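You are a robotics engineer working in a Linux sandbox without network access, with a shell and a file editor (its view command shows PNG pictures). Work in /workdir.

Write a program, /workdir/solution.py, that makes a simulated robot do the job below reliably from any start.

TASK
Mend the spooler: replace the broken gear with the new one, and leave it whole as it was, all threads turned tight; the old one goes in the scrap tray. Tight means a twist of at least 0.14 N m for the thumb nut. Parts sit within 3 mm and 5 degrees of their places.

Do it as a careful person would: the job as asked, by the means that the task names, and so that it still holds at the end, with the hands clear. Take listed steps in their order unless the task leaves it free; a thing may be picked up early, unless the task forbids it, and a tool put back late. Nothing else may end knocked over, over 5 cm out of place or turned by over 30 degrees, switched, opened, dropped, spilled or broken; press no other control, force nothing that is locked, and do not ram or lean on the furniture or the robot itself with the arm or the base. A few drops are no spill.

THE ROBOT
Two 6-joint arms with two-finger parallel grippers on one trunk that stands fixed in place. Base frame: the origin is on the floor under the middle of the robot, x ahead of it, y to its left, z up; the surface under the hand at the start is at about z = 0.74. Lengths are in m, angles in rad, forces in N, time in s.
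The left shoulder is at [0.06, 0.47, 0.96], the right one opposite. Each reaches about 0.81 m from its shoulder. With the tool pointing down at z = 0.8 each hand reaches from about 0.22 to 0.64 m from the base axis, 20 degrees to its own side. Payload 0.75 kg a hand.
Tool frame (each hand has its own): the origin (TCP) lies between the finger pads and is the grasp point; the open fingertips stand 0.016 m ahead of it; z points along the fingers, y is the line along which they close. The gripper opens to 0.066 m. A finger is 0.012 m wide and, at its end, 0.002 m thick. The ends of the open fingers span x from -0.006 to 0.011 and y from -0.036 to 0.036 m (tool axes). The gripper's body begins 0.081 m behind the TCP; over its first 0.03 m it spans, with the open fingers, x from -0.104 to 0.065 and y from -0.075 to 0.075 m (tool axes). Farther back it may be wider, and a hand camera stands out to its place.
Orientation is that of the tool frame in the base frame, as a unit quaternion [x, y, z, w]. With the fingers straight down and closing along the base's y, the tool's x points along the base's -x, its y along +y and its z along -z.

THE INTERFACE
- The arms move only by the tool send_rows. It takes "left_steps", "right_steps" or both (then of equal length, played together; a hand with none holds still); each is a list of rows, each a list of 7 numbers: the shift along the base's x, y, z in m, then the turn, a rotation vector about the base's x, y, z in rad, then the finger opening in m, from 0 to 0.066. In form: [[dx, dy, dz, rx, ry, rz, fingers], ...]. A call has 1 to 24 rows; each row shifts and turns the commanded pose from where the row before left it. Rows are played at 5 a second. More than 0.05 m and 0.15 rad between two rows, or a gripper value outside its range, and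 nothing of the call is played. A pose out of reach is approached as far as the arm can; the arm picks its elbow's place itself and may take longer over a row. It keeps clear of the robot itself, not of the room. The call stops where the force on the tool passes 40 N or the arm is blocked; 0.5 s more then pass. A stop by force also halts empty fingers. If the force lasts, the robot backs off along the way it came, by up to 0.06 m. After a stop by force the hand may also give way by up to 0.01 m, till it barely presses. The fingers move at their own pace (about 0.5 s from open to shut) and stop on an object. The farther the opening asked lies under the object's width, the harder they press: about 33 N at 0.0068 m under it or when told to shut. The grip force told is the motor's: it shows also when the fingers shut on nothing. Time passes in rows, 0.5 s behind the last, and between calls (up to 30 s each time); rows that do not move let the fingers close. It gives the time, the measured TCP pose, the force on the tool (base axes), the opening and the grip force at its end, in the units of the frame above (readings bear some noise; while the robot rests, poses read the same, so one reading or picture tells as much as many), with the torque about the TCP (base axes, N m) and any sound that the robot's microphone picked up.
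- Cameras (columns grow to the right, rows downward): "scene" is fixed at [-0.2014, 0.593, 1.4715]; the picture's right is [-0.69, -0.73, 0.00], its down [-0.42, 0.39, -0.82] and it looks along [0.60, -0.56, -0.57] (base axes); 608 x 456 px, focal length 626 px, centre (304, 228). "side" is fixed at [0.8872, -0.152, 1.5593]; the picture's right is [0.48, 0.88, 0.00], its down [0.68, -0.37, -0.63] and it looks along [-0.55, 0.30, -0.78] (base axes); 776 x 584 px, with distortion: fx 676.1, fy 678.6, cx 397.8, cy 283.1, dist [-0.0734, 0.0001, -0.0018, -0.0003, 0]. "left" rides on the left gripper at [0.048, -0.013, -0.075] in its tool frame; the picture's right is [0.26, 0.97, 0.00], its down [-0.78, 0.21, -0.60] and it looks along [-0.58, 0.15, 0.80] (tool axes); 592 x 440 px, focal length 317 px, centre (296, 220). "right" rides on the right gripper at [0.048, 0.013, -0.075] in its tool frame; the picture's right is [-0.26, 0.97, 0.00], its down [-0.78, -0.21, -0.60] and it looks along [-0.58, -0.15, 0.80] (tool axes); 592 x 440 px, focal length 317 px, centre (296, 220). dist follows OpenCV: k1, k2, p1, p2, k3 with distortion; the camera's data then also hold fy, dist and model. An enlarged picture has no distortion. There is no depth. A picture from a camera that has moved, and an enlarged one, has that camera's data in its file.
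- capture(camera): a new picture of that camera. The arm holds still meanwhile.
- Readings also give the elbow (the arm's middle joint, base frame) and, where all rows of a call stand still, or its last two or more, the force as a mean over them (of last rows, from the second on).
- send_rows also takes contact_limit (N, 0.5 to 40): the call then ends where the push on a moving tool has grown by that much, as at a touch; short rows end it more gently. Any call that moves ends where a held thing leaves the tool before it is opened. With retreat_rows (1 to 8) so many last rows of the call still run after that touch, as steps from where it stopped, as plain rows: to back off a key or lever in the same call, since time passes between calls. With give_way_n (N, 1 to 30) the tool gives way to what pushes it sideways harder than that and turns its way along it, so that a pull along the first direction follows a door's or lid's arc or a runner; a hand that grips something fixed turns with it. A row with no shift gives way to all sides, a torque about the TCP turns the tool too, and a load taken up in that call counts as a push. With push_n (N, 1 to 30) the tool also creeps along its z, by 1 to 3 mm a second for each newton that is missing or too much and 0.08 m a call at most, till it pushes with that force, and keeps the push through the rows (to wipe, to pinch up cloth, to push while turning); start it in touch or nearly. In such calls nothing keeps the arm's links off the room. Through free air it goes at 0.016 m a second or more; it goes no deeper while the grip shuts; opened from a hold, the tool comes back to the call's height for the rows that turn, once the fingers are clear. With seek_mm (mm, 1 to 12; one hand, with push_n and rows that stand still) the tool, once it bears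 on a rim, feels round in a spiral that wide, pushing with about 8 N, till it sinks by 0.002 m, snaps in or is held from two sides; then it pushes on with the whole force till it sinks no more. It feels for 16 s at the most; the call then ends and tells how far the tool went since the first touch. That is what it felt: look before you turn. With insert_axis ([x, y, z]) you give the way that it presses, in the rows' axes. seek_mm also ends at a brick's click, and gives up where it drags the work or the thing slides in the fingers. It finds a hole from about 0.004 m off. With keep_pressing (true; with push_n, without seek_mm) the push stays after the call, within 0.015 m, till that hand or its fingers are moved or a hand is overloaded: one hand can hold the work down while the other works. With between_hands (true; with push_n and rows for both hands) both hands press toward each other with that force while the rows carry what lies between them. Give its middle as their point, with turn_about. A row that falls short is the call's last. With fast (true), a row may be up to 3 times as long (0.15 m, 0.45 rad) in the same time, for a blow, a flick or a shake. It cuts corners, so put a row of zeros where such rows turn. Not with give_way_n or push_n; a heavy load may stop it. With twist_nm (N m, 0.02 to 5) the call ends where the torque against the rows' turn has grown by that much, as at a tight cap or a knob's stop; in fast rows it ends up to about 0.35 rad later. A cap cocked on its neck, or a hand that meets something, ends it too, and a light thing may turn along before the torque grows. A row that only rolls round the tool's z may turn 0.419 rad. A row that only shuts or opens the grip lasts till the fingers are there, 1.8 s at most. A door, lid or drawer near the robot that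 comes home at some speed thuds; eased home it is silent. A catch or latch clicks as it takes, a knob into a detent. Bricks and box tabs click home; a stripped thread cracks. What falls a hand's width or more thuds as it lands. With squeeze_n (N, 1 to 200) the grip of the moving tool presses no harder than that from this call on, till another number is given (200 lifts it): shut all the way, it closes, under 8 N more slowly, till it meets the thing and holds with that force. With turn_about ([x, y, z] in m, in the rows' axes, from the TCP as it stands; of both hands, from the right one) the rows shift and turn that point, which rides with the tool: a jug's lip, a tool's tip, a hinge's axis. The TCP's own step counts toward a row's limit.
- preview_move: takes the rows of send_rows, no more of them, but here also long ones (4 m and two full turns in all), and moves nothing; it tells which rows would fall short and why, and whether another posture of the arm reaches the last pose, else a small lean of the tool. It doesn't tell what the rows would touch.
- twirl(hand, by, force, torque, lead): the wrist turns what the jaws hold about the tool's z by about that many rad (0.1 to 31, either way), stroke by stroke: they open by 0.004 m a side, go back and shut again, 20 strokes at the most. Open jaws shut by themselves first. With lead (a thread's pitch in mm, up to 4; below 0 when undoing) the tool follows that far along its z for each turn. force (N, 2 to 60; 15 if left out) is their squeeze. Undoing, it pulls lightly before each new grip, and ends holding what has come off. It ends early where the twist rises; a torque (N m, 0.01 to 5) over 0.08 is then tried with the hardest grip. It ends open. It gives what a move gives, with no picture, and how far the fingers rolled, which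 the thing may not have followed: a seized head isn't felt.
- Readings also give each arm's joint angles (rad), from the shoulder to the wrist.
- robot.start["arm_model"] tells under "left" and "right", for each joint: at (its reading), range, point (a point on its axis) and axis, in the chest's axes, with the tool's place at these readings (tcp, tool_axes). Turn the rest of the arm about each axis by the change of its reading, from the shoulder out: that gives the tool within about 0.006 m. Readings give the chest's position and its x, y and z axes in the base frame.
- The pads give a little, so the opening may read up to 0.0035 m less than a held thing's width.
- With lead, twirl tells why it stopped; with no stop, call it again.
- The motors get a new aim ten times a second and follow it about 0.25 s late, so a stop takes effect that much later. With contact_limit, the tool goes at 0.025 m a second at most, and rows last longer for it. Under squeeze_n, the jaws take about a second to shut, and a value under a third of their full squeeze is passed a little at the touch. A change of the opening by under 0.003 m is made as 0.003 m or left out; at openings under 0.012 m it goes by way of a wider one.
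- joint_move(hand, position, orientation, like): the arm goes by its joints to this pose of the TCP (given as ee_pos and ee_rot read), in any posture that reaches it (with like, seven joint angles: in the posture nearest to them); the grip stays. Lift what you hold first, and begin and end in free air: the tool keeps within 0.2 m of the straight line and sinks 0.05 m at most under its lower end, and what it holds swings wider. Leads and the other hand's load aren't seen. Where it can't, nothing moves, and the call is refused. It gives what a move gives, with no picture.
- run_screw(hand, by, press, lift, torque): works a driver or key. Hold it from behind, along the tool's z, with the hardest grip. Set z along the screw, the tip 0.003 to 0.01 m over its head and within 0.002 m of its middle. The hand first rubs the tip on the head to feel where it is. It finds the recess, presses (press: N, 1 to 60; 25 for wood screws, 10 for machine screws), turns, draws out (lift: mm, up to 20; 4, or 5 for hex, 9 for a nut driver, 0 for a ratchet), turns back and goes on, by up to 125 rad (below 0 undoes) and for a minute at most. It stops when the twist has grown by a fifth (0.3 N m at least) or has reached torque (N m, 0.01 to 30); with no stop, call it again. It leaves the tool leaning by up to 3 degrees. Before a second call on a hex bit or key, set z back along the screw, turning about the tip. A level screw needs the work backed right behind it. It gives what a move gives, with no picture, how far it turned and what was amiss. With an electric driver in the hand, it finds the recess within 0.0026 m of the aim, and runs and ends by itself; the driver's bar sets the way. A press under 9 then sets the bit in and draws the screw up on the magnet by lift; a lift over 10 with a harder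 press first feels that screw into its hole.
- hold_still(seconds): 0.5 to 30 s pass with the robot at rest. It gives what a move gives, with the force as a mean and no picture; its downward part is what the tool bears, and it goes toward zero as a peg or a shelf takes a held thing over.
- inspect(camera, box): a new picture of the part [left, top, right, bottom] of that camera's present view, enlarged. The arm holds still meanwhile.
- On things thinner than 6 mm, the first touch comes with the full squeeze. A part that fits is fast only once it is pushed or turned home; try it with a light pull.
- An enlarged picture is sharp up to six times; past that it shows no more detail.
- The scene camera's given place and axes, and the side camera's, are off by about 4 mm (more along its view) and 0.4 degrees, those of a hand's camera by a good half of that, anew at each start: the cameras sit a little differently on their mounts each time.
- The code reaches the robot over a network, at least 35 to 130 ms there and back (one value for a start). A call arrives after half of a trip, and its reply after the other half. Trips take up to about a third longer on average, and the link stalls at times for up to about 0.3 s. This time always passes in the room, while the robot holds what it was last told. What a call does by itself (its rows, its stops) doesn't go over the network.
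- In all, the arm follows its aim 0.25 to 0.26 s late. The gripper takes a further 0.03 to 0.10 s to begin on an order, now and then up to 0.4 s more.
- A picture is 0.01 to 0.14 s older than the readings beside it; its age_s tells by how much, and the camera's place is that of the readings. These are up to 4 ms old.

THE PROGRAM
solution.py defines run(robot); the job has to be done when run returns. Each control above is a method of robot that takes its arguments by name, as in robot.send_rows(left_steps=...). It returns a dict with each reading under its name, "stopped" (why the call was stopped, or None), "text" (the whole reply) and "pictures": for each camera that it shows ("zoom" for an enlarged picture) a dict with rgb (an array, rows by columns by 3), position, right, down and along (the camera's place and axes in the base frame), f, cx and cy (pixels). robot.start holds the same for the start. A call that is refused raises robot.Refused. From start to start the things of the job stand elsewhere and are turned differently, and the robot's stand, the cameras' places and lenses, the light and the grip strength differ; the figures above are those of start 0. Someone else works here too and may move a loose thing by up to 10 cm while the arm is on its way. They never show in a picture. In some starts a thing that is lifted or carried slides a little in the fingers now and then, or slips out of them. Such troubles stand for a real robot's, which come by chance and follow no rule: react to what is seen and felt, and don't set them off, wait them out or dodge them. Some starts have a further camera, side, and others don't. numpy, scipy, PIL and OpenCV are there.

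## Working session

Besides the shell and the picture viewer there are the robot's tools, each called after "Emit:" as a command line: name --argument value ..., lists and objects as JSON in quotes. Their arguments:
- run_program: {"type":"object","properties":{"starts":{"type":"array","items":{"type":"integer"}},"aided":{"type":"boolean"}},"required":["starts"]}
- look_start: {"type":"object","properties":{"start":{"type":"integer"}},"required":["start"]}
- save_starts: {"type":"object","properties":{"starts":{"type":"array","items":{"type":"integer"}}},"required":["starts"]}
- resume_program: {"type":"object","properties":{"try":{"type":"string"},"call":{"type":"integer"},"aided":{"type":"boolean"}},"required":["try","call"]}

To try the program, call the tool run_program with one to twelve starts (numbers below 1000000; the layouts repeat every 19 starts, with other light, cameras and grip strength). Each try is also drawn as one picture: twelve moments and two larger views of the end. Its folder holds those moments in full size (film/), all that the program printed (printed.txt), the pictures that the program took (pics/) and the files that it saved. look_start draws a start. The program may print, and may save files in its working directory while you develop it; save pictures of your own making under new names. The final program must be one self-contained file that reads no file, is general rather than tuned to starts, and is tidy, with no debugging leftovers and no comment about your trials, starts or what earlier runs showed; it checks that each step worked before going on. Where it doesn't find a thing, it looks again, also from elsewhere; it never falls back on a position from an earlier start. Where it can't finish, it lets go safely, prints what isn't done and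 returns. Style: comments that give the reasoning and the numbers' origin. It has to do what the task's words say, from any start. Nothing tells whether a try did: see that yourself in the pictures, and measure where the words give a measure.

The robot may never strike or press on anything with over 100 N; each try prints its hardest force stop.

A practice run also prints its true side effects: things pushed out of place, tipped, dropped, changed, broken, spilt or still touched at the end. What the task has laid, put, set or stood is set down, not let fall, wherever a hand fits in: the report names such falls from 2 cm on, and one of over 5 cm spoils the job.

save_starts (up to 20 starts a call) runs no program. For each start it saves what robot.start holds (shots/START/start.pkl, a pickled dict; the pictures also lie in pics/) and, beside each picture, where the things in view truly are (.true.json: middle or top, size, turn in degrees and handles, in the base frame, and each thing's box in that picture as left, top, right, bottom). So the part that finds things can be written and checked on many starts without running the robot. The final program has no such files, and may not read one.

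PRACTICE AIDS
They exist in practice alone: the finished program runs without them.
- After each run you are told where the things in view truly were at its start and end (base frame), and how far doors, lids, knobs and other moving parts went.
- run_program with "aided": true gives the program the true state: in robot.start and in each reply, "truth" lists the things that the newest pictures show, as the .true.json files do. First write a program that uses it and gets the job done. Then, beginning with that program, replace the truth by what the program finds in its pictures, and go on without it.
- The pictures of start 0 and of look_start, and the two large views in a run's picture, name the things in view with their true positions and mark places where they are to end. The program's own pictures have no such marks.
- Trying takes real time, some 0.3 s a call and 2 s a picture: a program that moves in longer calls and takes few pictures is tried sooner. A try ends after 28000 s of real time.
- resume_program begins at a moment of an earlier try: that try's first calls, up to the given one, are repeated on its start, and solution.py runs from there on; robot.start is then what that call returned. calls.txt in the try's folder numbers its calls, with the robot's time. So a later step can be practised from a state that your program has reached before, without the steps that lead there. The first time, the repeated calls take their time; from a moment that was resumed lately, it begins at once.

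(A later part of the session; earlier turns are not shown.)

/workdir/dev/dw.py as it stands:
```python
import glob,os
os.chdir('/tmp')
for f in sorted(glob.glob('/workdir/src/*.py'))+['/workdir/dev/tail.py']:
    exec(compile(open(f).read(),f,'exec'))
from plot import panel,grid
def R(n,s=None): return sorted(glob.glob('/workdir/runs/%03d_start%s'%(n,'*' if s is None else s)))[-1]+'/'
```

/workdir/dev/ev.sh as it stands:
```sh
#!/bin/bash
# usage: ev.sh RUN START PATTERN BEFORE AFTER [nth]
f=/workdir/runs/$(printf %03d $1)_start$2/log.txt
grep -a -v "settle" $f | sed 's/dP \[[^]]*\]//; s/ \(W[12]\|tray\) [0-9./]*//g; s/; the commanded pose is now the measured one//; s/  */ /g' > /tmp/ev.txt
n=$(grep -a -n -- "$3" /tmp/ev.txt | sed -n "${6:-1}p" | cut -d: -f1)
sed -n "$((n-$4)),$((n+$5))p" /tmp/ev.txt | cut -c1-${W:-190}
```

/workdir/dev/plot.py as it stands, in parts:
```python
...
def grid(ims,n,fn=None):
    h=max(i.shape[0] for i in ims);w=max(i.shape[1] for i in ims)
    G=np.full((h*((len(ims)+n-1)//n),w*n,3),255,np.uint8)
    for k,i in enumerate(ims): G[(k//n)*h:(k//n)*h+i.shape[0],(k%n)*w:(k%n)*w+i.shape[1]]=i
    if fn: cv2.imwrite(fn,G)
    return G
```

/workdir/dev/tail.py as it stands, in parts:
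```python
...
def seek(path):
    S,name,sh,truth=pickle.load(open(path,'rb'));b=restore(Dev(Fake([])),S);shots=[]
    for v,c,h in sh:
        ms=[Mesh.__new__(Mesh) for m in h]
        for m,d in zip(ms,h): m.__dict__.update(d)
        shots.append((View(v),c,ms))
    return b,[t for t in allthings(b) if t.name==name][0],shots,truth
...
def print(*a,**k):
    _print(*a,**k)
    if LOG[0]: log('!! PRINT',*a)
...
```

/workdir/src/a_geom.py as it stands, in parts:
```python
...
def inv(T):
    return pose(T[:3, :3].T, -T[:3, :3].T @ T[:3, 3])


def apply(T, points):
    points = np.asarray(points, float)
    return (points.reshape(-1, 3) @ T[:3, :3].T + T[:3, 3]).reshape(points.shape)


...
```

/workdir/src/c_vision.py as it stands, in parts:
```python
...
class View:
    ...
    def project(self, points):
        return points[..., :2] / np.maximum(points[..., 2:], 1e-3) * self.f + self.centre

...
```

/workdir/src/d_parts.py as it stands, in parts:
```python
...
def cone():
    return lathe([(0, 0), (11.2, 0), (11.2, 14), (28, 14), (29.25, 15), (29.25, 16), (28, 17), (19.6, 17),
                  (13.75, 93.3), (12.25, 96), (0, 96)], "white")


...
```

Emit:
run_program --starts '[20,22,23,24,25,27,29,31,33,34,35,36]' --aided true

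```text
start 20: the program ran to its end; ended at 716 s after 535 calls; force stops 0; side effects: none; picture: runs/053_start20/film.png
truly, at the start (base frame, m): crank gear middle [0.47, 0.122, 0.773], turned -90.0 degrees; spindle gear middle [0.47, 0.026, 0.773], turned -90.0 degrees; new gear middle [0.314, -0.072, 0.746], turned -19.0 degrees; gear cover middle [0.47, 0.082, 0.773], turned -90.0 degrees; thumb nut middle [0.47, 0.064, 0.782], turned -90.0 degrees; spooler crank middle [0.47, 0.145, 0.805], turned -90.0 degrees; winding cone middle [0.47, 0.026, 0.826], turned -90.0 degrees; broken gear middle [0.47, 0.064, 0.762], turned -82.0 degrees; scrap tray top [0.338, 0.305, 0.744], turned -51.0 degrees; scrap tray middle [0.338, 0.305, 0.755], turned -51.0 degrees; leaflet middle [0.64, 0.083, 0.873], turned -84.0 degrees
truly, at the end (base frame, m): crank gear middle [0.47, 0.122, 0.773], turned -90.0 degrees; spindle gear middle [0.47, 0.026, 0.773], turned -90.0 degrees; new gear middle [0.47, 0.064, 0.762], turned -49.0 degrees; gear cover middle [0.47, 0.082, 0.773], turned -90.0 degrees; thumb nut middle [0.408, 0.096, 0.746], turned -148.0 degrees; spooler crank middle [0.377, 0.052, 0.75], turned -82.0 degrees; winding cone middle [0.484, 0.414, 0.763], turned -106.0 degrees; broken gear middle [0.339, 0.304, 0.75], turned 18.0 degrees; scrap tray top [0.338, 0.304, 0.744], turned -51.0 degrees; scrap tray middle [0.338, 0.304, 0.755], turned -51.0 degrees
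Trying again: the cone slipped out
Trying again: the crank slipped out
Trying again: the thumb nut slipped out
FAILED Unfinished('no grip reaches the thumb nut')
calls 535 sim 716 real 579 cpu 83

start 22: the program ran to its end; ended at 1421 s after 1195 calls; force stops 0; side effects: none; picture: runs/053_start22/film.png
truly, at the start (base frame, m): crank gear middle [0.52, -0.028, 0.773], turned -90.0 degrees; spindle gear middle [0.52, -0.124, 0.773], turned -90.0 degrees; new gear middle [0.393, -0.105, 0.746], turned 82.0 degrees; gear cover middle [0.52, -0.068, 0.773], turned -90.0 degrees; thumb nut middle [0.52, -0.086, 0.782], turned -90.0 degrees; spooler crank middle [0.52, -0.005, 0.805], turned -90.0 degrees; winding cone middle [0.52, -0.124, 0.826], turned -90.0 degrees; broken gear middle [0.52, -0.086, 0.762], turned -82.0 degrees; scrap tray top [0.398, 0.185, 0.744], turned -80.0 degrees; scrap tray middle [0.398, 0.185, 0.755], turned -80.0 degrees
truly, at the end (base frame, m): crank gear middle [0.52, -0.028, 0.773], turned -92.0 degrees; spindle gear middle [0.52, -0.124, 0.773], turned -93.0 degrees; new gear middle [0.52, -0.086, 0.762], turned 82.0 degrees; gear cover middle [0.52, -0.068, 0.773], turned -90.0 degrees; thumb nut middle [0.52, -0.086, 0.782], turned -52.0 degrees; spooler crank middle [0.52, -0.005, 0.805], turned -90.0 degrees; winding cone middle [0.52, -0.124, 0.826], turned -16.0 degrees; broken gear middle [0.399, 0.185, 0.75], turned -12.0 degrees; scrap tray top [0.398, 0.185, 0.744], turned -80.0 degrees; scrap tray middle [0.398, 0.185, 0.755], turned -80.0 degrees
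Trying again: the cone slipped out
Trying again: the crank slipped out
Trying again: the fingers did not come to rest at the thumb nut
Trying again: the thumb nut slipped out
Trying again: the cover is not where it was
Trying again: the right arm stopped: stopped in row 4 (right hand): the torque grew by the amount asked; the commanded pose is now the measured one
Trying again: the right arm stopped: stopped in row 4 (right hand): the torque grew by the amount asked; the commanded pose is now the measured one
Trying again: the fingers did not come to rest at the thumb nut
DONE
calls 1195 sim 1421 real 1105 cpu 165

start 23: the program ran to its end; ended at 1478 s after 1246 calls; force stops 0; side effects: none; picture: runs/053_start23/film.png
truly, at the start (base frame, m): crank gear middle [0.42, 0.022, 0.773], turned -90.0 degrees; spindle gear middle [0.42, -0.074, 0.773], turned -90.0 degrees; new gear middle [0.415, -0.209, 0.746], turned -175.0 degrees; gear cover middle [0.42, -0.018, 0.773], turned -90.0 degrees; thumb nut middle [0.42, -0.036, 0.782], turned -90.0 degrees; spooler crank middle [0.42, 0.045, 0.805], turned -90.0 degrees; winding cone middle [0.42, -0.074, 0.826], turned -90.0 degrees; broken gear middle [0.42, -0.036, 0.762], turned -82.0 degrees; scrap tray top [0.462, 0.225, 0.744], turned -114.0 degrees; scrap tray middle [0.462, 0.225, 0.755], turned -114.0 degrees; leaflet middle [0.652, -0.013, 0.873], turned -89.0 degrees
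truly, at the end (base frame, m): crank gear middle [0.42, 0.022, 0.773], turned -89.0 degrees; spindle gear middle [0.42, -0.074, 0.773], turned -90.0 degrees; new gear middle [0.42, -0.036, 0.762], turned 180.0 degrees; gear cover middle [0.42, -0.018, 0.773], turned -90.0 degrees; thumb nut middle [0.42, -0.036, 0.782], turned -132.0 degrees; spooler crank middle [0.42, 0.045, 0.805], turned -90.0 degrees; winding cone middle [0.42, -0.074, 0.826], turned -55.0 degrees; broken gear middle [0.462, 0.225, 0.75], turned 164.0 degrees; scrap tray top [0.462, 0.225, 0.744], turned -114.0 degrees; scrap tray middle [0.462, 0.225, 0.755], turned -114.0 degrees
Trying again: the cone slipped out
Trying again: the right arm stopped: out of reach
Trying again: the crank slipped out
Trying again: the fingers did not come to rest at the thumb nut
Trying again: the thumb nut slipped out
Trying again: the right arm stopped: stopped in row 1 (right hand): the held thing left the tool; the commanded pose is now the measured one
Trying again: the cone is not where it was
DONE
calls 1246 sim 1478 real 1189 cpu 195

start 24: the program ran to its end; ended at 212 s after 123 calls; force stops 0; side effects: none; picture: runs/053_start24/film.png
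truly, at the start (base frame, m): crank gear middle [0.42, 0.072, 0.773], turned -90.0 degrees; spindle gear middle [0.42, -0.024, 0.773], turned -90.0 degrees; new gear middle [0.347, -0.024, 0.746], turned -100.0 degrees; gear cover middle [0.42, 0.032, 0.773], turned -90.0 degrees; thumb nut middle [0.42, 0.014, 0.782], turned -90.0 degrees; spooler crank middle [0.42, 0.095, 0.805], turned -90.0 degrees; winding cone middle [0.42, -0.024, 0.826], turned -90.0 degrees; broken gear middle [0.42, 0.014, 0.762], turned -82.0 degrees; scrap tray top [0.339, 0.252, 0.744], turned -91.0 degrees; scrap tray middle [0.339, 0.252, 0.755], turned -91.0 degrees; leaflet middle [0.608, 0.134, 0.873], turned -91.0 degrees
truly, at the end (base frame, m): crank gear middle [0.42, 0.072, 0.773], turned -90.0 degrees; spindle gear middle [0.42, -0.024, 0.773], turned -89.0 degrees; new gear middle [0.347, -0.024, 0.746], turned -100.0 degrees; gear cover middle [0.42, 0.032, 0.773], turned -90.0 degrees; thumb nut middle [0.42, 0.014, 0.782], turned -90.0 degrees; spooler crank middle [0.42, 0.095, 0.805], turned -90.0 degrees; winding cone middle [0.322, -0.271, 0.763], turned -41.0 degrees; broken gear middle [0.42, 0.014, 0.762], turned -82.0 degrees; scrap tray top [0.339, 0.252, 0.744], turned -91.0 degrees; scrap tray middle [0.339, 0.252, 0.755], turned -91.0 degrees
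Trying again: the cone slipped out
FAILED Unfinished('no grip reaches the cone')
calls 123 sim 212 real 194 cpu 30

start 25: the program ran to its end; ended at 1526 s after 1146 calls; force stops 0; side effects: none; picture: runs/053_start25/film.png
truly, at the start (base frame, m): crank gear middle [0.37, 0.122, 0.773], turned -90.0 degrees; spindle gear middle [0.37, 0.026, 0.773], turned -90.0 degrees; new gear middle [0.277, -0.091, 0.746], turned 0.0 degrees; gear cover middle [0.37, 0.082, 0.773], turned -90.0 degrees; thumb nut middle [0.37, 0.064, 0.782], turned -90.0 degrees; spooler crank middle [0.37, 0.145, 0.805], turned -90.0 degrees; winding cone middle [0.37, 0.026, 0.826], turned -90.0 degrees; broken gear middle [0.37, 0.064, 0.762], turned -82.0 degrees; scrap tray top [0.331, 0.347, 0.744], turned -97.0 degrees; leaflet middle [0.527, 0.128, 0.873], turned -89.0 degrees; scrap tray middle [0.331, 0.347, 0.755], turned -97.0 degrees
truly, at the end (base frame, m): crank gear middle [0.37, 0.122, 0.773], turned -89.0 degrees; spindle gear middle [0.37, 0.026, 0.773], turned -90.0 degrees; new gear middle [0.37, 0.064, 0.762], turned -17.0 degrees; gear cover middle [0.37, 0.082, 0.773], turned -90.0 degrees; thumb nut middle [0.37, 0.064, 0.782], turned 49.0 degrees; spooler crank middle [0.37, 0.145, 0.805], turned -90.0 degrees; winding cone middle [0.536, 0.41, 0.763], turned 37.0 degrees; broken gear middle [0.333, 0.346, 0.75], turned -119.0 degrees; scrap tray top [0.331, 0.347, 0.744], turned -97.0 degrees; scrap tray middle [0.331, 0.347, 0.755], turned -97.0 degrees
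Trying again: the cone slipped out
Trying again: the crank slipped out
Trying again: the thumb nut slipped out
Trying again: the cover is not where it was
Trying again: the thumb nut is not where it was
Trying again: the cone is not where it was
FAILED Unfinished('no grip reaches the cone')
calls 1146 sim 1526 real 1271 cpu 262

start 27: the program ran to its end; ended at 331 s after 194 calls; force stops 0; side effects: none; picture: runs/053_start27/film.png
truly, at the start (base frame, m): crank gear middle [0.37, 0.122, 0.773], turned -90.0 degrees; spindle gear middle [0.37, 0.026, 0.773], turned -90.0 degrees; new gear middle [0.225, 0.051, 0.746], turned -61.0 degrees; gear cover middle [0.37, 0.082, 0.773], turned -90.0 degrees; thumb nut middle [0.37, 0.064, 0.782], turned -90.0 degrees; spooler crank middle [0.37, 0.145, 0.805], turned -90.0 degrees; winding cone middle [0.37, 0.026, 0.826], turned -90.0 degrees; broken gear middle [0.37, 0.064, 0.762], turned -82.0 degrees; scrap tray top [0.244, 0.302, 0.744], turned -66.0 degrees; scrap tray middle [0.244, 0.302, 0.755], turned -66.0 degrees; leaflet middle [0.589, 0.182, 0.873], turned -92.0 degrees
truly, at the end (base frame, m): crank gear middle [0.37, 0.122, 0.773], turned -90.0 degrees; spindle gear middle [0.37, 0.026, 0.773], turned -90.0 degrees; new gear middle [0.225, 0.051, 0.746], turned -61.0 degrees; gear cover middle [0.37, 0.082, 0.773], turned -90.0 degrees; thumb nut middle [0.37, 0.064, 0.782], turned -90.0 degrees; spooler crank middle [0.37, 0.145, 0.805], turned -90.0 degrees; winding cone middle [0.348, 0.42, 0.763], turned -120.0 degrees; broken gear middle [0.37, 0.064, 0.762], turned -82.0 degrees; scrap tray top [0.244, 0.302, 0.744], turned -66.0 degrees; scrap tray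 middle [0.244, 0.302, 0.755], turned -66.0 degrees
Trying again: the cone slipped out
FAILED Unfinished('not found: the cone')
calls 194 sim 331 real 374 cpu 69

start 29: the program ran to its end; ended at 968 s after 701 calls; force stops 0; side effects: sp nut is still touched; picture: runs/053_start29/film.png
truly, at the start (base frame, m): crank gear middle [0.47, 0.022, 0.773], turned -90.0 degrees; spindle gear middle [0.47, -0.074, 0.773], turned -90.0 degrees; new gear middle [0.359, -0.131, 0.746], turned -136.0 degrees; gear cover middle [0.47, -0.018, 0.773], turned -90.0 degrees; thumb nut middle [0.47, -0.036, 0.782], turned -90.0 degrees; spooler crank middle [0.47, 0.045, 0.805], turned -90.0 degrees; winding cone middle [0.47, -0.074, 0.826], turned -90.0 degrees; broken gear middle [0.47, -0.036, 0.762], turned -82.0 degrees; scrap tray top [0.467, 0.183, 0.744], turned -118.0 degrees; scrap tray middle [0.467, 0.183, 0.755], turned -118.0 degrees; leaflet middle [0.668, -0.026, 0.873], turned -90.0 degrees
truly, at the end (base frame, m): crank gear middle [0.47, 0.022, 0.773], turned -90.0 degrees; spindle gear middle [0.47, -0.074, 0.773], turned -90.0 degrees; new gear middle [0.47, -0.036, 0.762], turned -131.0 degrees; gear cover middle [0.47, -0.018, 0.773], turned -90.0 degrees; thumb nut middle [0.232, -0.436, 1.356], turned -117.0 degrees; spooler crank middle [0.332, 0.039, 0.75], turned -5.0 degrees; winding cone middle [0.386, -0.303, 0.763], turned -58.0 degrees; broken gear middle [0.47, 0.182, 0.75], turned -50.0 degrees; scrap tray top [0.467, 0.183, 0.744], turned -118.0 degrees; scrap tray middle [0.467, 0.183, 0.755], turned -118.0 degrees
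Trying again: the cone slipped out
Trying again: the crank slipped out
Trying again: the thumb nut slipped out
Trying again: the right arm stopped: out of reach
Trying again: the right arm stopped: out of reach
Trying again: the right arm stopped: out of reach
Trying again: the right arm stopped: out of reach
Trying again: the right arm stopped: out of reach
Trying again: the right arm stopped: out of reach
Trying again: the right arm stopped: out of reach
Trying again: the right arm stopped: out of reach
Trying again: the right arm stopped: out of reach
Trying again: the right arm stopped: out of reach
Trying again: the right arm stopped: out of reach
Trying again: the right arm stopped: out of reach
Trying again: the right arm stopped: out of reach
Trying again: the right arm stopped: out of reach
Trying again: the right arm stopped: out of reach
Trying again: the right arm stopped: out of reach
Trying again: the right arm stopped: out of reach
Trying again: the right arm stopped: out of reach
Trying again: the right arm stopped: out of reach
Trying again: the right arm stopped: out of reach
FAILED Unfinished('too many attempts have failed')
Trying again: the right arm stopped: out of reach
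Trying again: the right arm stopped: out of reach
Trying again: the right arm stopped: out of reach
Trying again: the right arm stopped: out of reach
Trying again: the right arm stopped: out of reach
Trying again: the right arm stopped: out of reach
Trying again: the right arm stopped: out of reach
Trying again: the right arm stopped: out of reach
Trying again: the right arm stopped: out of reach
Trying again: the right arm stopped: out of reach
Trying again: the right arm stopped: out of reach
Trying again: the right arm stopped: out of reach
Trying again: the right arm stopped: out of reach
Trying again: the right arm stopped: out of reach
Trying again: the right arm stopped: out of reach
Trying again: the right arm stopped: out of reach
Trying again: the right arm stopped: out of reach
Trying again: the right arm stopped: out of reach
Trying again: the right arm stopped: out of reach
Trying again: the right arm stopped: out of reach
calls 701 sim 968 real 815 cpu 146

start 31: the program ran to its end; ended at 1600 s after 1224 calls; force stops 0; side effects: none; picture: runs/053_start31/film.png
truly, at the start (base frame, m): crank gear middle [0.37, -0.028, 0.773], turned -90.0 degrees; spindle gear middle [0.37, -0.124, 0.773], turned -90.0 degrees; new gear middle [0.22, -0.327, 0.746], turned 75.0 degrees; gear cover middle [0.37, -0.068, 0.773], turned -90.0 degrees; thumb nut middle [0.37, -0.086, 0.782], turned -90.0 degrees; spooler crank middle [0.37, -0.005, 0.805], turned -90.0 degrees; winding cone middle [0.37, -0.124, 0.826], turned -90.0 degrees; broken gear middle [0.37, -0.086, 0.762], turned -82.0 degrees; scrap tray top [0.389, 0.226, 0.744], turned -74.0 degrees; leaflet middle [0.554, -0.12, 0.873], turned -92.0 degrees; scrap tray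 middle [0.389, 0.226, 0.755], turned -74.0 degrees
truly, at the end (base frame, m): crank gear middle [0.37, -0.028, 0.773], turned -89.0 degrees; spindle gear middle [0.37, -0.124, 0.773], turned -90.0 degrees; new gear middle [0.37, -0.086, 0.762], turned 0.0 degrees; gear cover middle [0.37, -0.068, 0.773], turned -90.0 degrees; thumb nut middle [0.37, -0.086, 0.782], turned 112.0 degrees; spooler crank middle [0.37, -0.005, 0.805], turned -91.0 degrees; winding cone middle [0.378, -0.397, 0.763], turned 150.0 degrees; broken gear middle [0.39, 0.226, 0.75], turned 174.0 degrees; scrap tray top [0.389, 0.226, 0.744], turned -74.0 degrees; scrap tray middle [0.389, 0.226, 0.755], turned -74.0 degrees
Trying again: the cone slipped out
Trying again: the crank slipped out
Trying again: the thumb nut slipped out
Trying again: the fingers did not come to rest at the broken gear
Trying again: the cone slipped out
Trying again: the right arm stopped: stopped in row 1 (right hand): the held thing left the tool; the commanded pose is now the measured one
Trying again: the cone is not where it was
Trying again: the cone is not where it was
FAILED Unfinished('not found: the cone')
calls 1224 sim 1600 real 1271 cpu 248

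start 33: the program ran to its end; ended at 1237 s after 1052 calls; force stops 0; side effects: none; picture: runs/053_start33/film.png
truly, at the start (base frame, m): crank gear middle [0.47, 0.122, 0.773], turned -90.0 degrees; spindle gear middle [0.47, 0.026, 0.773], turned -90.0 degrees; new gear middle [0.351, 0.066, 0.746], turned 50.0 degrees; gear cover middle [0.47, 0.082, 0.773], turned -90.0 degrees; thumb nut middle [0.47, 0.064, 0.782], turned -90.0 degrees; spooler crank middle [0.47, 0.145, 0.805], turned -90.0 degrees; winding cone middle [0.47, 0.026, 0.826], turned -90.0 degrees; broken gear middle [0.47, 0.064, 0.762], turned -82.0 degrees; scrap tray top [0.362, 0.265, 0.744], turned -83.0 degrees; scrap tray middle [0.362, 0.265, 0.755], turned -83.0 degrees
truly, at the end (base frame, m): crank gear middle [0.47, 0.122, 0.773], turned -90.0 degrees; spindle gear middle [0.47, 0.026, 0.773], turned -90.0 degrees; new gear middle [0.47, 0.064, 0.762], turned 17.0 degrees; gear cover middle [0.47, 0.082, 0.773], turned -90.0 degrees; thumb nut middle [0.47, 0.064, 0.782], turned -106.0 degrees; spooler crank middle [0.47, 0.145, 0.805], turned -90.0 degrees; winding cone middle [0.47, 0.026, 0.826], turned -83.0 degrees; broken gear middle [0.366, 0.263, 0.75], turned -14.0 degrees; scrap tray top [0.363, 0.266, 0.744], turned -83.0 degrees; scrap tray middle [0.363, 0.266, 0.755], turned -83.0 degrees
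Trying again: the fingers did not come to rest at the cone
Trying again: the cone slipped out
Trying again: the crank slipped out
Trying again: the thumb nut slipped out
Trying again: the thumb nut is not where it was
DONE
calls 1052 sim 1237 real 969 cpu 137

start 34: the program ran to its end; ended at 354 s after 206 calls; force stops 0; side effects: sp cone on the floor; picture: runs/053_start34/film.png
truly, at the start (base frame, m): crank gear middle [0.47, 0.172, 0.773], turned -90.0 degrees; spindle gear middle [0.47, 0.076, 0.773], turned -90.0 degrees; new gear middle [0.304, -0.025, 0.746], turned -24.0 degrees; gear cover middle [0.47, 0.132, 0.773], turned -90.0 degrees; thumb nut middle [0.47, 0.114, 0.782], turned -90.0 degrees; spooler crank middle [0.47, 0.195, 0.805], turned -90.0 degrees; winding cone middle [0.47, 0.076, 0.826], turned -90.0 degrees; broken gear middle [0.47, 0.114, 0.762], turned -82.0 degrees; scrap tray top [0.417, 0.425, 0.744], turned -102.0 degrees; scrap tray middle [0.417, 0.425, 0.755], turned -102.0 degrees; leaflet middle [0.671, 0.249, 0.873], turned -93.0 degrees
truly, at the end (base frame, m): crank gear middle [0.47, 0.172, 0.773], turned -90.0 degrees; spindle gear middle [0.47, 0.076, 0.773], turned -90.0 degrees; new gear middle [0.304, -0.025, 0.746], turned -24.0 degrees; gear cover middle [0.47, 0.132, 0.773], turned -90.0 degrees; thumb nut middle [0.47, 0.114, 0.782], turned -90.0 degrees; spooler crank middle [0.47, 0.195, 0.805], turned -90.0 degrees; winding cone middle [0.276, 0.446, 0.023], turned -30.0 degrees; broken gear middle [0.47, 0.114, 0.762], turned -82.0 degrees; scrap tray top [0.417, 0.425, 0.744], turned -102.0 degrees; scrap tray middle [0.417, 0.425, 0.755], turned -102.0 degrees
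Trying again: the cone slipped out
FAILED Unfinished('not found: the cone')
calls 206 sim 354 real 374 cpu 69

start 35: the program ran to its end; ended at 1341 s after 1056 calls; force stops 0; side effects: none; picture: runs/053_start35/film.png
truly, at the start (base frame, m): crank gear middle [0.37, 0.072, 0.773], turned -90.0 degrees; spindle gear middle [0.37, -0.024, 0.773], turned -90.0 degrees; new gear middle [0.393, 0.178, 0.746], turned 102.0 degrees; gear cover middle [0.37, 0.032, 0.773], turned -90.0 degrees; thumb nut middle [0.37, 0.014, 0.782], turned -90.0 degrees; spooler crank middle [0.37, 0.095, 0.805], turned -90.0 degrees; winding cone middle [0.37, -0.024, 0.826], turned -90.0 degrees; broken gear middle [0.37, 0.014, 0.762], turned -82.0 degrees; scrap tray top [0.232, 0.193, 0.744], turned -109.0 degrees; scrap tray middle [0.232, 0.193, 0.755], turned -109.0 degrees; leaflet middle [0.603, 0.028, 0.873], turned -87.0 degrees
truly, at the end (base frame, m): crank gear middle [0.37, 0.072, 0.773], turned -89.0 degrees; spindle gear middle [0.37, -0.024, 0.773], turned -90.0 degrees; new gear middle [0.37, 0.014, 0.762], turned 114.0 degrees; gear cover middle [0.37, 0.032, 0.773], turned -90.0 degrees; thumb nut middle [0.37, 0.014, 0.782], turned 46.0 degrees; spooler crank middle [0.37, 0.095, 0.805], turned -90.0 degrees; winding cone middle [0.37, -0.024, 0.826], turned -34.0 degrees; broken gear middle [0.233, 0.19, 0.75], turned -160.0 degrees; scrap tray top [0.232, 0.193, 0.744], turned -109.0 degrees; scrap tray middle [0.232, 0.193, 0.755], turned -109.0 degrees
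Trying again: the cone slipped out
Trying again: the crank slipped out
Trying again: the thumb nut slipped out
Trying again: the cover is not where it was
DONE
calls 1056 sim 1341 real 1106 cpu 200

start 36: the program ran to its end; ended at 286 s after 164 calls; force stops 0; side effects: sp cone on the floor; picture: runs/053_start36/film.png
truly, at the start (base frame, m): crank gear middle [0.37, 0.172, 0.773], turned -90.0 degrees; spindle gear middle [0.37, 0.076, 0.773], turned -90.0 degrees; new gear middle [0.305, 0.01, 0.746], turned -148.0 degrees; gear cover middle [0.37, 0.132, 0.773], turned -90.0 degrees; thumb nut middle [0.37, 0.114, 0.782], turned -90.0 degrees; spooler crank middle [0.37, 0.195, 0.805], turned -90.0 degrees; winding cone middle [0.37, 0.076, 0.826], turned -90.0 degrees; broken gear middle [0.37, 0.114, 0.762], turned -82.0 degrees; scrap tray top [0.304, 0.416, 0.744], turned -93.0 degrees; scrap tray middle [0.304, 0.416, 0.755], turned -93.0 degrees; leaflet middle [0.56, 0.179, 0.873], turned -102.0 degrees
truly, at the end (base frame, m): crank gear middle [0.37, 0.172, 0.773], turned -90.0 degrees; spindle gear middle [0.37, 0.076, 0.773], turned -90.0 degrees; new gear middle [0.305, 0.01, 0.746], turned -148.0 degrees; gear cover middle [0.37, 0.132, 0.773], turned -90.0 degrees; thumb nut middle [0.37, 0.114, 0.782], turned -90.0 degrees; spooler crank middle [0.37, 0.195, 0.805], turned -90.0 degrees; winding cone middle [0.597, 0.752, 0.023], turned -34.0 degrees; broken gear middle [0.37, 0.114, 0.762], turned -82.0 degrees; scrap tray top [0.304, 0.416, 0.744], turned -93.0 degrees; scrap tray middle [0.304, 0.416, 0.755], turned -93.0 degrees
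Trying again: the cone slipped out
FAILED Unfinished('no grip reaches the cone')
calls 164 sim 286 real 309 cpu 52
```

```bash
cd /workdir && W=230 dev/ev.sh 53 29 "short" 14 14 2 | cut -c1-230
```

```text
[332] roll 5.21 twist 0.01 lag 0.017 w 35.5 drift [-1.4 0.6 -1.7] F [3.1 2. 0.2]
[334] look r nut OK 0.3s plate 0.74/388 new 0.72/50 old 0.22/71 cover 0.64/272 nut 0.55/299 crank 0.58/32 cone 0.71/81 | d [-0.1 0. -0. -0.1 0. 0.1]
[336] advance left -0.3 xy [ 0.1 -0.6] z/F 7.5/0 3.0/-0 -0.3/1
[339] grip w 19.5 force 32.1 {}
[340] roll -5.20 twist -0.00 lag 0.002 w 19.5 drift [-0.2 0.3 2.2] F [-3.4 -3.2 -1.3]
[345] advance left -0.2 xy [-0.8 -0.7] z/F -5.0/-1 -2.5/-2 -4.2/-1 -4.0/-1 -3.4/-2 0.2/-2
[347] look r nut OK 1.8s plate 0.63/293 old 0.28/69 cover 0.51/128 nut 0.30/169 | d [-0.3 -0.1 -0.4 0.2 1.3 -0.1] inhand [ 1.9 -0.1 7.8]
[350] look r nut NOT SEEN 2.1s plate 0.33/149 old 0.27/85 cover 0.54/178 nut 0.26/148 | d [ 0.1 -0. -0. 0.1 0.2 -0.2] inhand [ 1.9 -0.1 7.8]
[350] plan nut right [ 468 -224 755] hd -101 lean 1 s0.483 c26 0.0s
[354] travel r [ 468 -224 775] hd -101 lean 1 calls 4 miss [-1.8 -1.1 -5.1 -0.6 0.8 -0.1]
[355] !! INJECT drop thumb nut 60
[357] !! short: out of reach, approached as far as the arm can: row 7 (row 7: joint 6 at its end (1 is at the shoulder); short by 0.006 m and 0.035 rad)
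[359] !! PRINT Trying again: the thumb nut slipped out
[359] !! RECOVER
[362] !! short: out of reach, approached as far as the arm can: row 3 (row 3: joint 6 at its end (1 is at the shoulder); short by 0.008 m and 0.035 rad)
[362] !! PRINT Trying again: the right arm stopped: out of reach
[362] !! RECOVER
[367] travel r [ 399 -262 979] hd 32 lean 10 calls 2 miss [-0. -2.7 -0.5 -0.6 0. -0.3]
[368] look r plate OK 0.1s plate 0.61/293 new 0.72/148 crank 0.82/37 cone 0.60/61
[369] travel r [ 470 -300 979] hd 92 lean 10 calls 1 miss [-0.1 0.2 2.5 -0.1 -0.2 -0. ]
[370] look r plate OK 0.4s plate 0.33/140 new 0.70/51 old 0.26/28 cover 0.61/125 crank 0.75/71 cone 0.75/53
[372] travel r [ 397 -181 979] hd -28 lean 10 calls 2 miss [ 1.7 0.8 -3. -0.3 0.1 -0.4]
[373] look r plate OK 0.1s plate 0.54/115 cone 0.78/129
[375] travel r [ 460 -256 848] hd 28 lean 10 calls 2 miss [-1.4 -0.6 0.6 -0.2 -0.2 -0.1]
[376] look r plate OK 0.1s plate 0.44/98 cone 0.84/31
[377] travel r [ 490 -274 848] hd 88 lean 10 calls 1 miss [ 0.9 0.5 1.8 0.1 -0. 0.3]
[378] look r plate OK 0.4s plate 0.32/162 old 0.28/27 cover 0.62/107 cone 0.69/79
[378] judged nut 22 136 0.67 [ 491 -240 745] tilt 180 L | 128 0.68 [ 490 -240 745] tilt 0 L | 48 0.52 [ 489 -240 749] tilt 44 L TRUE [0.482, -0.242, 0.746] y-83.0 t180
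[378] judged nut 23 173 0.71 [ 490 -241 745] tilt 180 L | 172 0.71 [ 490 -241 745] tilt 180 L | 124 0.67 [ 490 -241 745] tilt 0 L TRUE [0.482, -0.242, 0.746] y-83.0 t180
```

```bash
cd /workdir && for s in 24 27 31 25 36; do echo "-- $s"; grep -a "judged cone\|found cone\|plan cone\|TRUTH moved wind" runs/053_start$s/log.txt | cut -c1-200 | tail -$([ $s = 31 ] && echo 22 || echo 9); done
```

```text
-- 24
[72] plan cone right [426 -26 867] hd 45 lean 6 s0.564 c107 -> [ 357 -239  828] hd 45 lean 6 s0.363 c119 0.5s
[92] plan cone right [ 356 -239  826] hd 45 lean 3 s0.372 c120 0.0s
[121] judged cone 18 13 0.40 [312 314 813] tilt 7 F | 12 0.39 [311 336 798] tilt 16 F | 4 0.26 [503 -44 791] tilt 104 F TRUE [0.322, -0.271, 0.763] y-41.0 t101
[121] judged cone 19 21 0.45 [487 101 796] tilt 105 F | 6 0.30 [453 119 820] tilt 40 F | 0 0.00 [425 -28 825] tilt 0 F TRUE [0.322, -0.271, 0.763] y-41.0 t101
[121] found cone ('[487 101 796] tilt 105', False) [0.322, -0.271, 0.763] y-41.0 t101 10s
[121] plan cone NONE 0.0s
[121] plan cone NONE 0.0s
[121] plan cone NONE 0.0s
[121] plan cone NONE 0.0s
-- 27
[122] judged cone 19 0 0.00 [409 382 814] tilt 34 F | 0 0.00 [409 382 820] tilt 34 F | 0 0.00 [409 382 826] tilt 34 F TRUE [0.348, 0.42, 0.763] y-120.0 t101
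[122] judged cone 19 -4 0.09 [409 382 826] tilt 34 F | -11 0.14 [ 593 -306  760] tilt 102 L | -12 0.00 [409 382 820] tilt 34 F TRUE [0.348, 0.42, 0.763] y-120.0 t101
[122] found cone False [0.348, 0.42, 0.763] y-120.0 t101 17s
[146] judged cone 15 -32 0.19 [449  13 787] tilt 37 F | -37 0.18 [441  17 800] tilt 37 F | -39 0.08 [666 497 758] tilt 102 L TRUE [0.348, 0.42, 0.763] y-120.0 t101
[146] found cone False [0.348, 0.42, 0.763] y-120.0 t101 10s
[169] judged cone 16 -11 0.19 [380 116 790] tilt 0 F | -26 0.09 [384 508 785] tilt 0 L | -33 0.09 [411 499 759] tilt 102 L TRUE [0.348, 0.42, 0.763] y-120.0 t101
[169] found cone False [0.348, 0.42, 0.763] y-120.0 t101 14s
[192] judged cone 15 -5 0.21 [376 116 790] tilt 0 F | -19 0.19 [370  25 824] tilt 0 F | -26 0.17 [370  25 830] tilt 0 F TRUE [0.348, 0.42, 0.763] y-120.0 t101
[192] found cone False [0.348, 0.42, 0.763] y-120.0 t101 10s
-- 31
[1038] plan cone right [ 356 -374  811] hd 89 lean 33 s0.366 c1000 0.0s
[1054] plan cone right [ 352 -384  819] hd 85 lean 19 s0.293 c137 -> [ 374 -120  864] hd 90 lean 18 s0.527 c1000 0.0s
[1071] plan cone right [ 374 -120  864] hd 91 lean 18 s0.527 c1000 0.0s
[1073] !! TRUTH moved winding cone [0.351, -0.361, 0.799] -> [0.372, -0.4, 0.764] yaw 82.0 tilt 98
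[1093] judged cone 18 18 0.29 [ 465 -244  761] tilt 102 L | 10 0.34 [389 -82 775] tilt 98 F | 5 0.32 [389 -62 766] tilt 102 F TRUE [0.378, -0.397, 0.763] y150.0 t101
[1093] judged cone 19 17 0.41 [358 286 804] tilt 6 F | 0 0.00 [ 353 -362  815] tilt 37 F | 0 0.00 [ 353 -362  821] tilt 37 F TRUE [0.378, -0.397, 0.763] y150.0 t101
[1093] !! found cone ('[358 286 804] tilt 6', False) [0.378, -0.397, 0.763] y150.0 t101 13s
[1093] plan cone left [360 291 847] hd -59 lean 33 s0.280 c1000 -> [ 374 -124  867] hd -60 lean 30 s0.577 c106 0.1s
[1118] judged cone 18 5 0.31 [ 370 -260  803] tilt 101 F | 4 0.32 [ 476 -152  765] tilt 102 F | 4 0.29 [ 380 -356  786] tilt 0 L TRUE [0.378, -0.397, 0.763] y150.0 t101
[1124] judged cone 19 4 0.30 [391 -59 765] tilt 102 F | 3 0.28 [ 388 -105  800] tilt 37 F | 0 0.25 [359 285 822] tilt 6 F TRUE [0.378, -0.397, 0.763] y150.0 t101
[1124] judged cone 19 15 0.39 [384 296 805] tilt 5 F | 6 0.31 [388 267 817] tilt 5 F | 4 0.28 [383 253 814] tilt 37 F TRUE [0.378, -0.397, 0.763] y150.0 t101
[1124] !! found cone ('[384 296 805] tilt 5', False) [0.378, -0.397, 0.763] y150.0 t101 19s
[1124] plan cone left [387 299 847] hd -44 lean 29 s0.292 c1000 -> [ 374 -124  866] hd -45 lean 30 s0.582 c113 0.0s
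[1150] judged cone 18 3 0.29 [ 476 -156  765] tilt 102 F | -2 0.23 [ 380 -108  817] tilt 0 F | -3 0.21 [ 369 -203  788] tilt 37 F TRUE [0.378, -0.397, 0.763] y150.0 t101
[1150] judged cone 19 15 0.39 [384 297 803] tilt 6 F | 11 0.33 [ 371 -118  835] tilt 11 F | 6 0.29 [ 371 -118  829] tilt 11 F TRUE [0.378, -0.397, 0.763] y150.0 t101
[1150] !! found cone False [0.378, -0.397, 0.763] y150.0 t101 10s
[1174] judged cone 18 -30 0.19 [ 429 -196  815] tilt 37 F | -31 0.19 [ 448 -201  792] tilt 102 F | -32 0.19 [ 454 -207  778] tilt 102 F TRUE [0.378, -0.397, 0.763] y150.0 t101
[1174] !! found cone False [0.378, -0.397, 0.763] y150.0 t101 15s
[1198] judged cone 18 -8 0.23 [578  72 759] tilt 102 L | -36 0.18 [ 375 -126  829] tilt 0 F | -36 0.12 [732 187 781] tilt 37 L TRUE [0.378, -0.397, 0.763] y150.0 t101
[1198] !! found cone False [0.378, -0.397, 0.763] y150.0 t101 20s
[1222] judged cone 17 -8 0.23 [ 461 -134  765] tilt 102 F | -10 0.23 [ 436 -120  817] tilt 0 F | -17 0.20 [ 482 -121  799] tilt 96 F TRUE [0.378, -0.397, 0.763] y150.0 t101
[1222] !! found cone False [0.378, -0.397, 0.763] y150.0 t101 11s
-- 25
[1112] judged cone 7 0 0.00 [371  22 825] tilt 0 F | 0 0.00 [371  22 831] tilt 0 F | 0 0.00 [371  22 837] tilt 0 F TRUE [0.536, 0.41, 0.763] y37.0 t101
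[1112] !! found cone False [0.536, 0.41, 0.763] y37.0 t101 22s
[1144] judged cone 18 35 0.31 [432  83 790] tilt 104 F | 35 0.32 [432 -13 791] tilt 87 F | 30 0.32 [444  37 762] tilt 108 F TRUE [0.536, 0.41, 0.763] y37.0 t101
[1144] judged cone 18 37 0.36 [433 -16 791] tilt 93 F | 27 0.34 [443 -18 773] tilt 95 F | 18 0.29 [438  83 784] tilt 109 F TRUE [0.536, 0.41, 0.763] y37.0 t101
[1144] !! found cone ('[433 -16 791] tilt 93', False) [0.536, 0.41, 0.763] y37.0 t101 24s
[1144] plan cone NONE 0.0s
[1144] plan cone NONE 0.0s
[1144] plan cone NONE 0.0s
[1144] plan cone NONE 0.1s
-- 36
[129] judged cone 18 0 0.00 [375  79 825] tilt 0 F | 0 0.00 [375  79 831] tilt 0 F | 0 0.00 [375  79 837] tilt 0 F TRUE [0.597, 0.752, 0.023] y-34.0 t101
[129] found cone False [0.597, 0.752, 0.023] y-34.0 t101 8s
[162] judged cone 18 29 0.30 [450 102 786] tilt 94 F | 26 0.30 [435  61 803] tilt 100 F | 15 0.29 [459   7 789] tilt 39 F TRUE [0.597, 0.752, 0.023] y-34.0 t101
[162] judged cone 17 47 0.36 [441  64 798] tilt 101 F | 24 0.31 [454 100 780] tilt 96 F | 0 0.00 [507 477 815] tilt 40 F TRUE [0.597, 0.752, 0.023] y-34.0 t101
[162] found cone ('[441  64 798] tilt 101', False) [0.597, 0.752, 0.023] y-34.0 t101 18s
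[162] plan cone NONE 0.0s
[162] plan cone NONE 0.0s
[162] plan cone NONE 0.0s
[162] plan cone NONE 0.0s
```

```bash
cd /workdir && ls runs/053_start24/seek* runs/053_start27/seek* runs/053_start31/seek*cone* runs/053_start25/seek*cone* | sed 's/runs.053_start//' | tr '\n' ' '; cat > /tmp/n.py <<'E'
from dw import *
ims=[]
for s,n in((24,'0114'),(27,'0116'),(31,'1086')):
    import glob
    f=sorted(glob.glob(R(53,s)+'seek*cone.pkl'));f=[x for x in f if int(x.split('seek')[1][:4])>int(n)-8][0]
    b,t,shots,truth=seek(f);print(f,truth['centre'],len(shots))
    for v,c,h in shots[:3]:
        im=np.ascontiguousarray(v.rgb[...,::-1]);p=v.project(apply(inv(c),truth['centre']));cv2.circle(im,tuple(np.int32(p)),50,(0,0,255),1);ims.append(im)
grid(ims,3,'/tmp/v.png')
E
dev/py /tmp/n.py
```

```text
24/seek0060_tray.pkl 24/seek0066_new.pkl 24/seek0066_tray.pkl 24/seek0072_new.pkl 24/seek0114_cone.pkl 24/seek0121_cone.pkl 25/seek0117_cone.pkl 25/seek0122_cone.pkl 25/seek1069_cone.pkl 25/seek1076_cone.pkl 25/seek1100_cone.pkl 25/seek1105_cone.pkl 25/seek1112_cone.pkl 25/seek1137_cone.pkl 25/seek1144_cone.pkl 27/seek0065_tray.pkl 27/seek0070_new.pkl 27/seek0070_tray.pkl 27/seek0075_new.pkl 27/seek0112_cone.pkl 27/seek0117_cone.pkl 27/seek0122_cone.pkl 27/seek0146_cone.pkl 27/seek0169_cone.pkl 27/seek0192_cone.pkl 31/seek0108_cone.pkl 31/seek0113_cone.pkl 31/seek1087_cone.pkl 31/seek1093_cone.pkl 31/seek1111_cone.pkl 31/seek1118_cone.pkl 31/seek1124_cone.pkl 31/seek1142_cone.pkl 31/seek1150_cone.pkl 31/seek1174_cone.pkl 31/seek1198_cone.pkl 31/seek1222_cone.pkl /workdir/runs/053_start24/seek0114_cone.pkl [0.322, -0.271, 0.763] 3
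/workdir/runs/053_start27/seek0112_cone.pkl [0.348, 0.42, 0.763] 3
/workdir/runs/053_start31/seek1087_cone.pkl [0.378, -0.397, 0.763] 3
```

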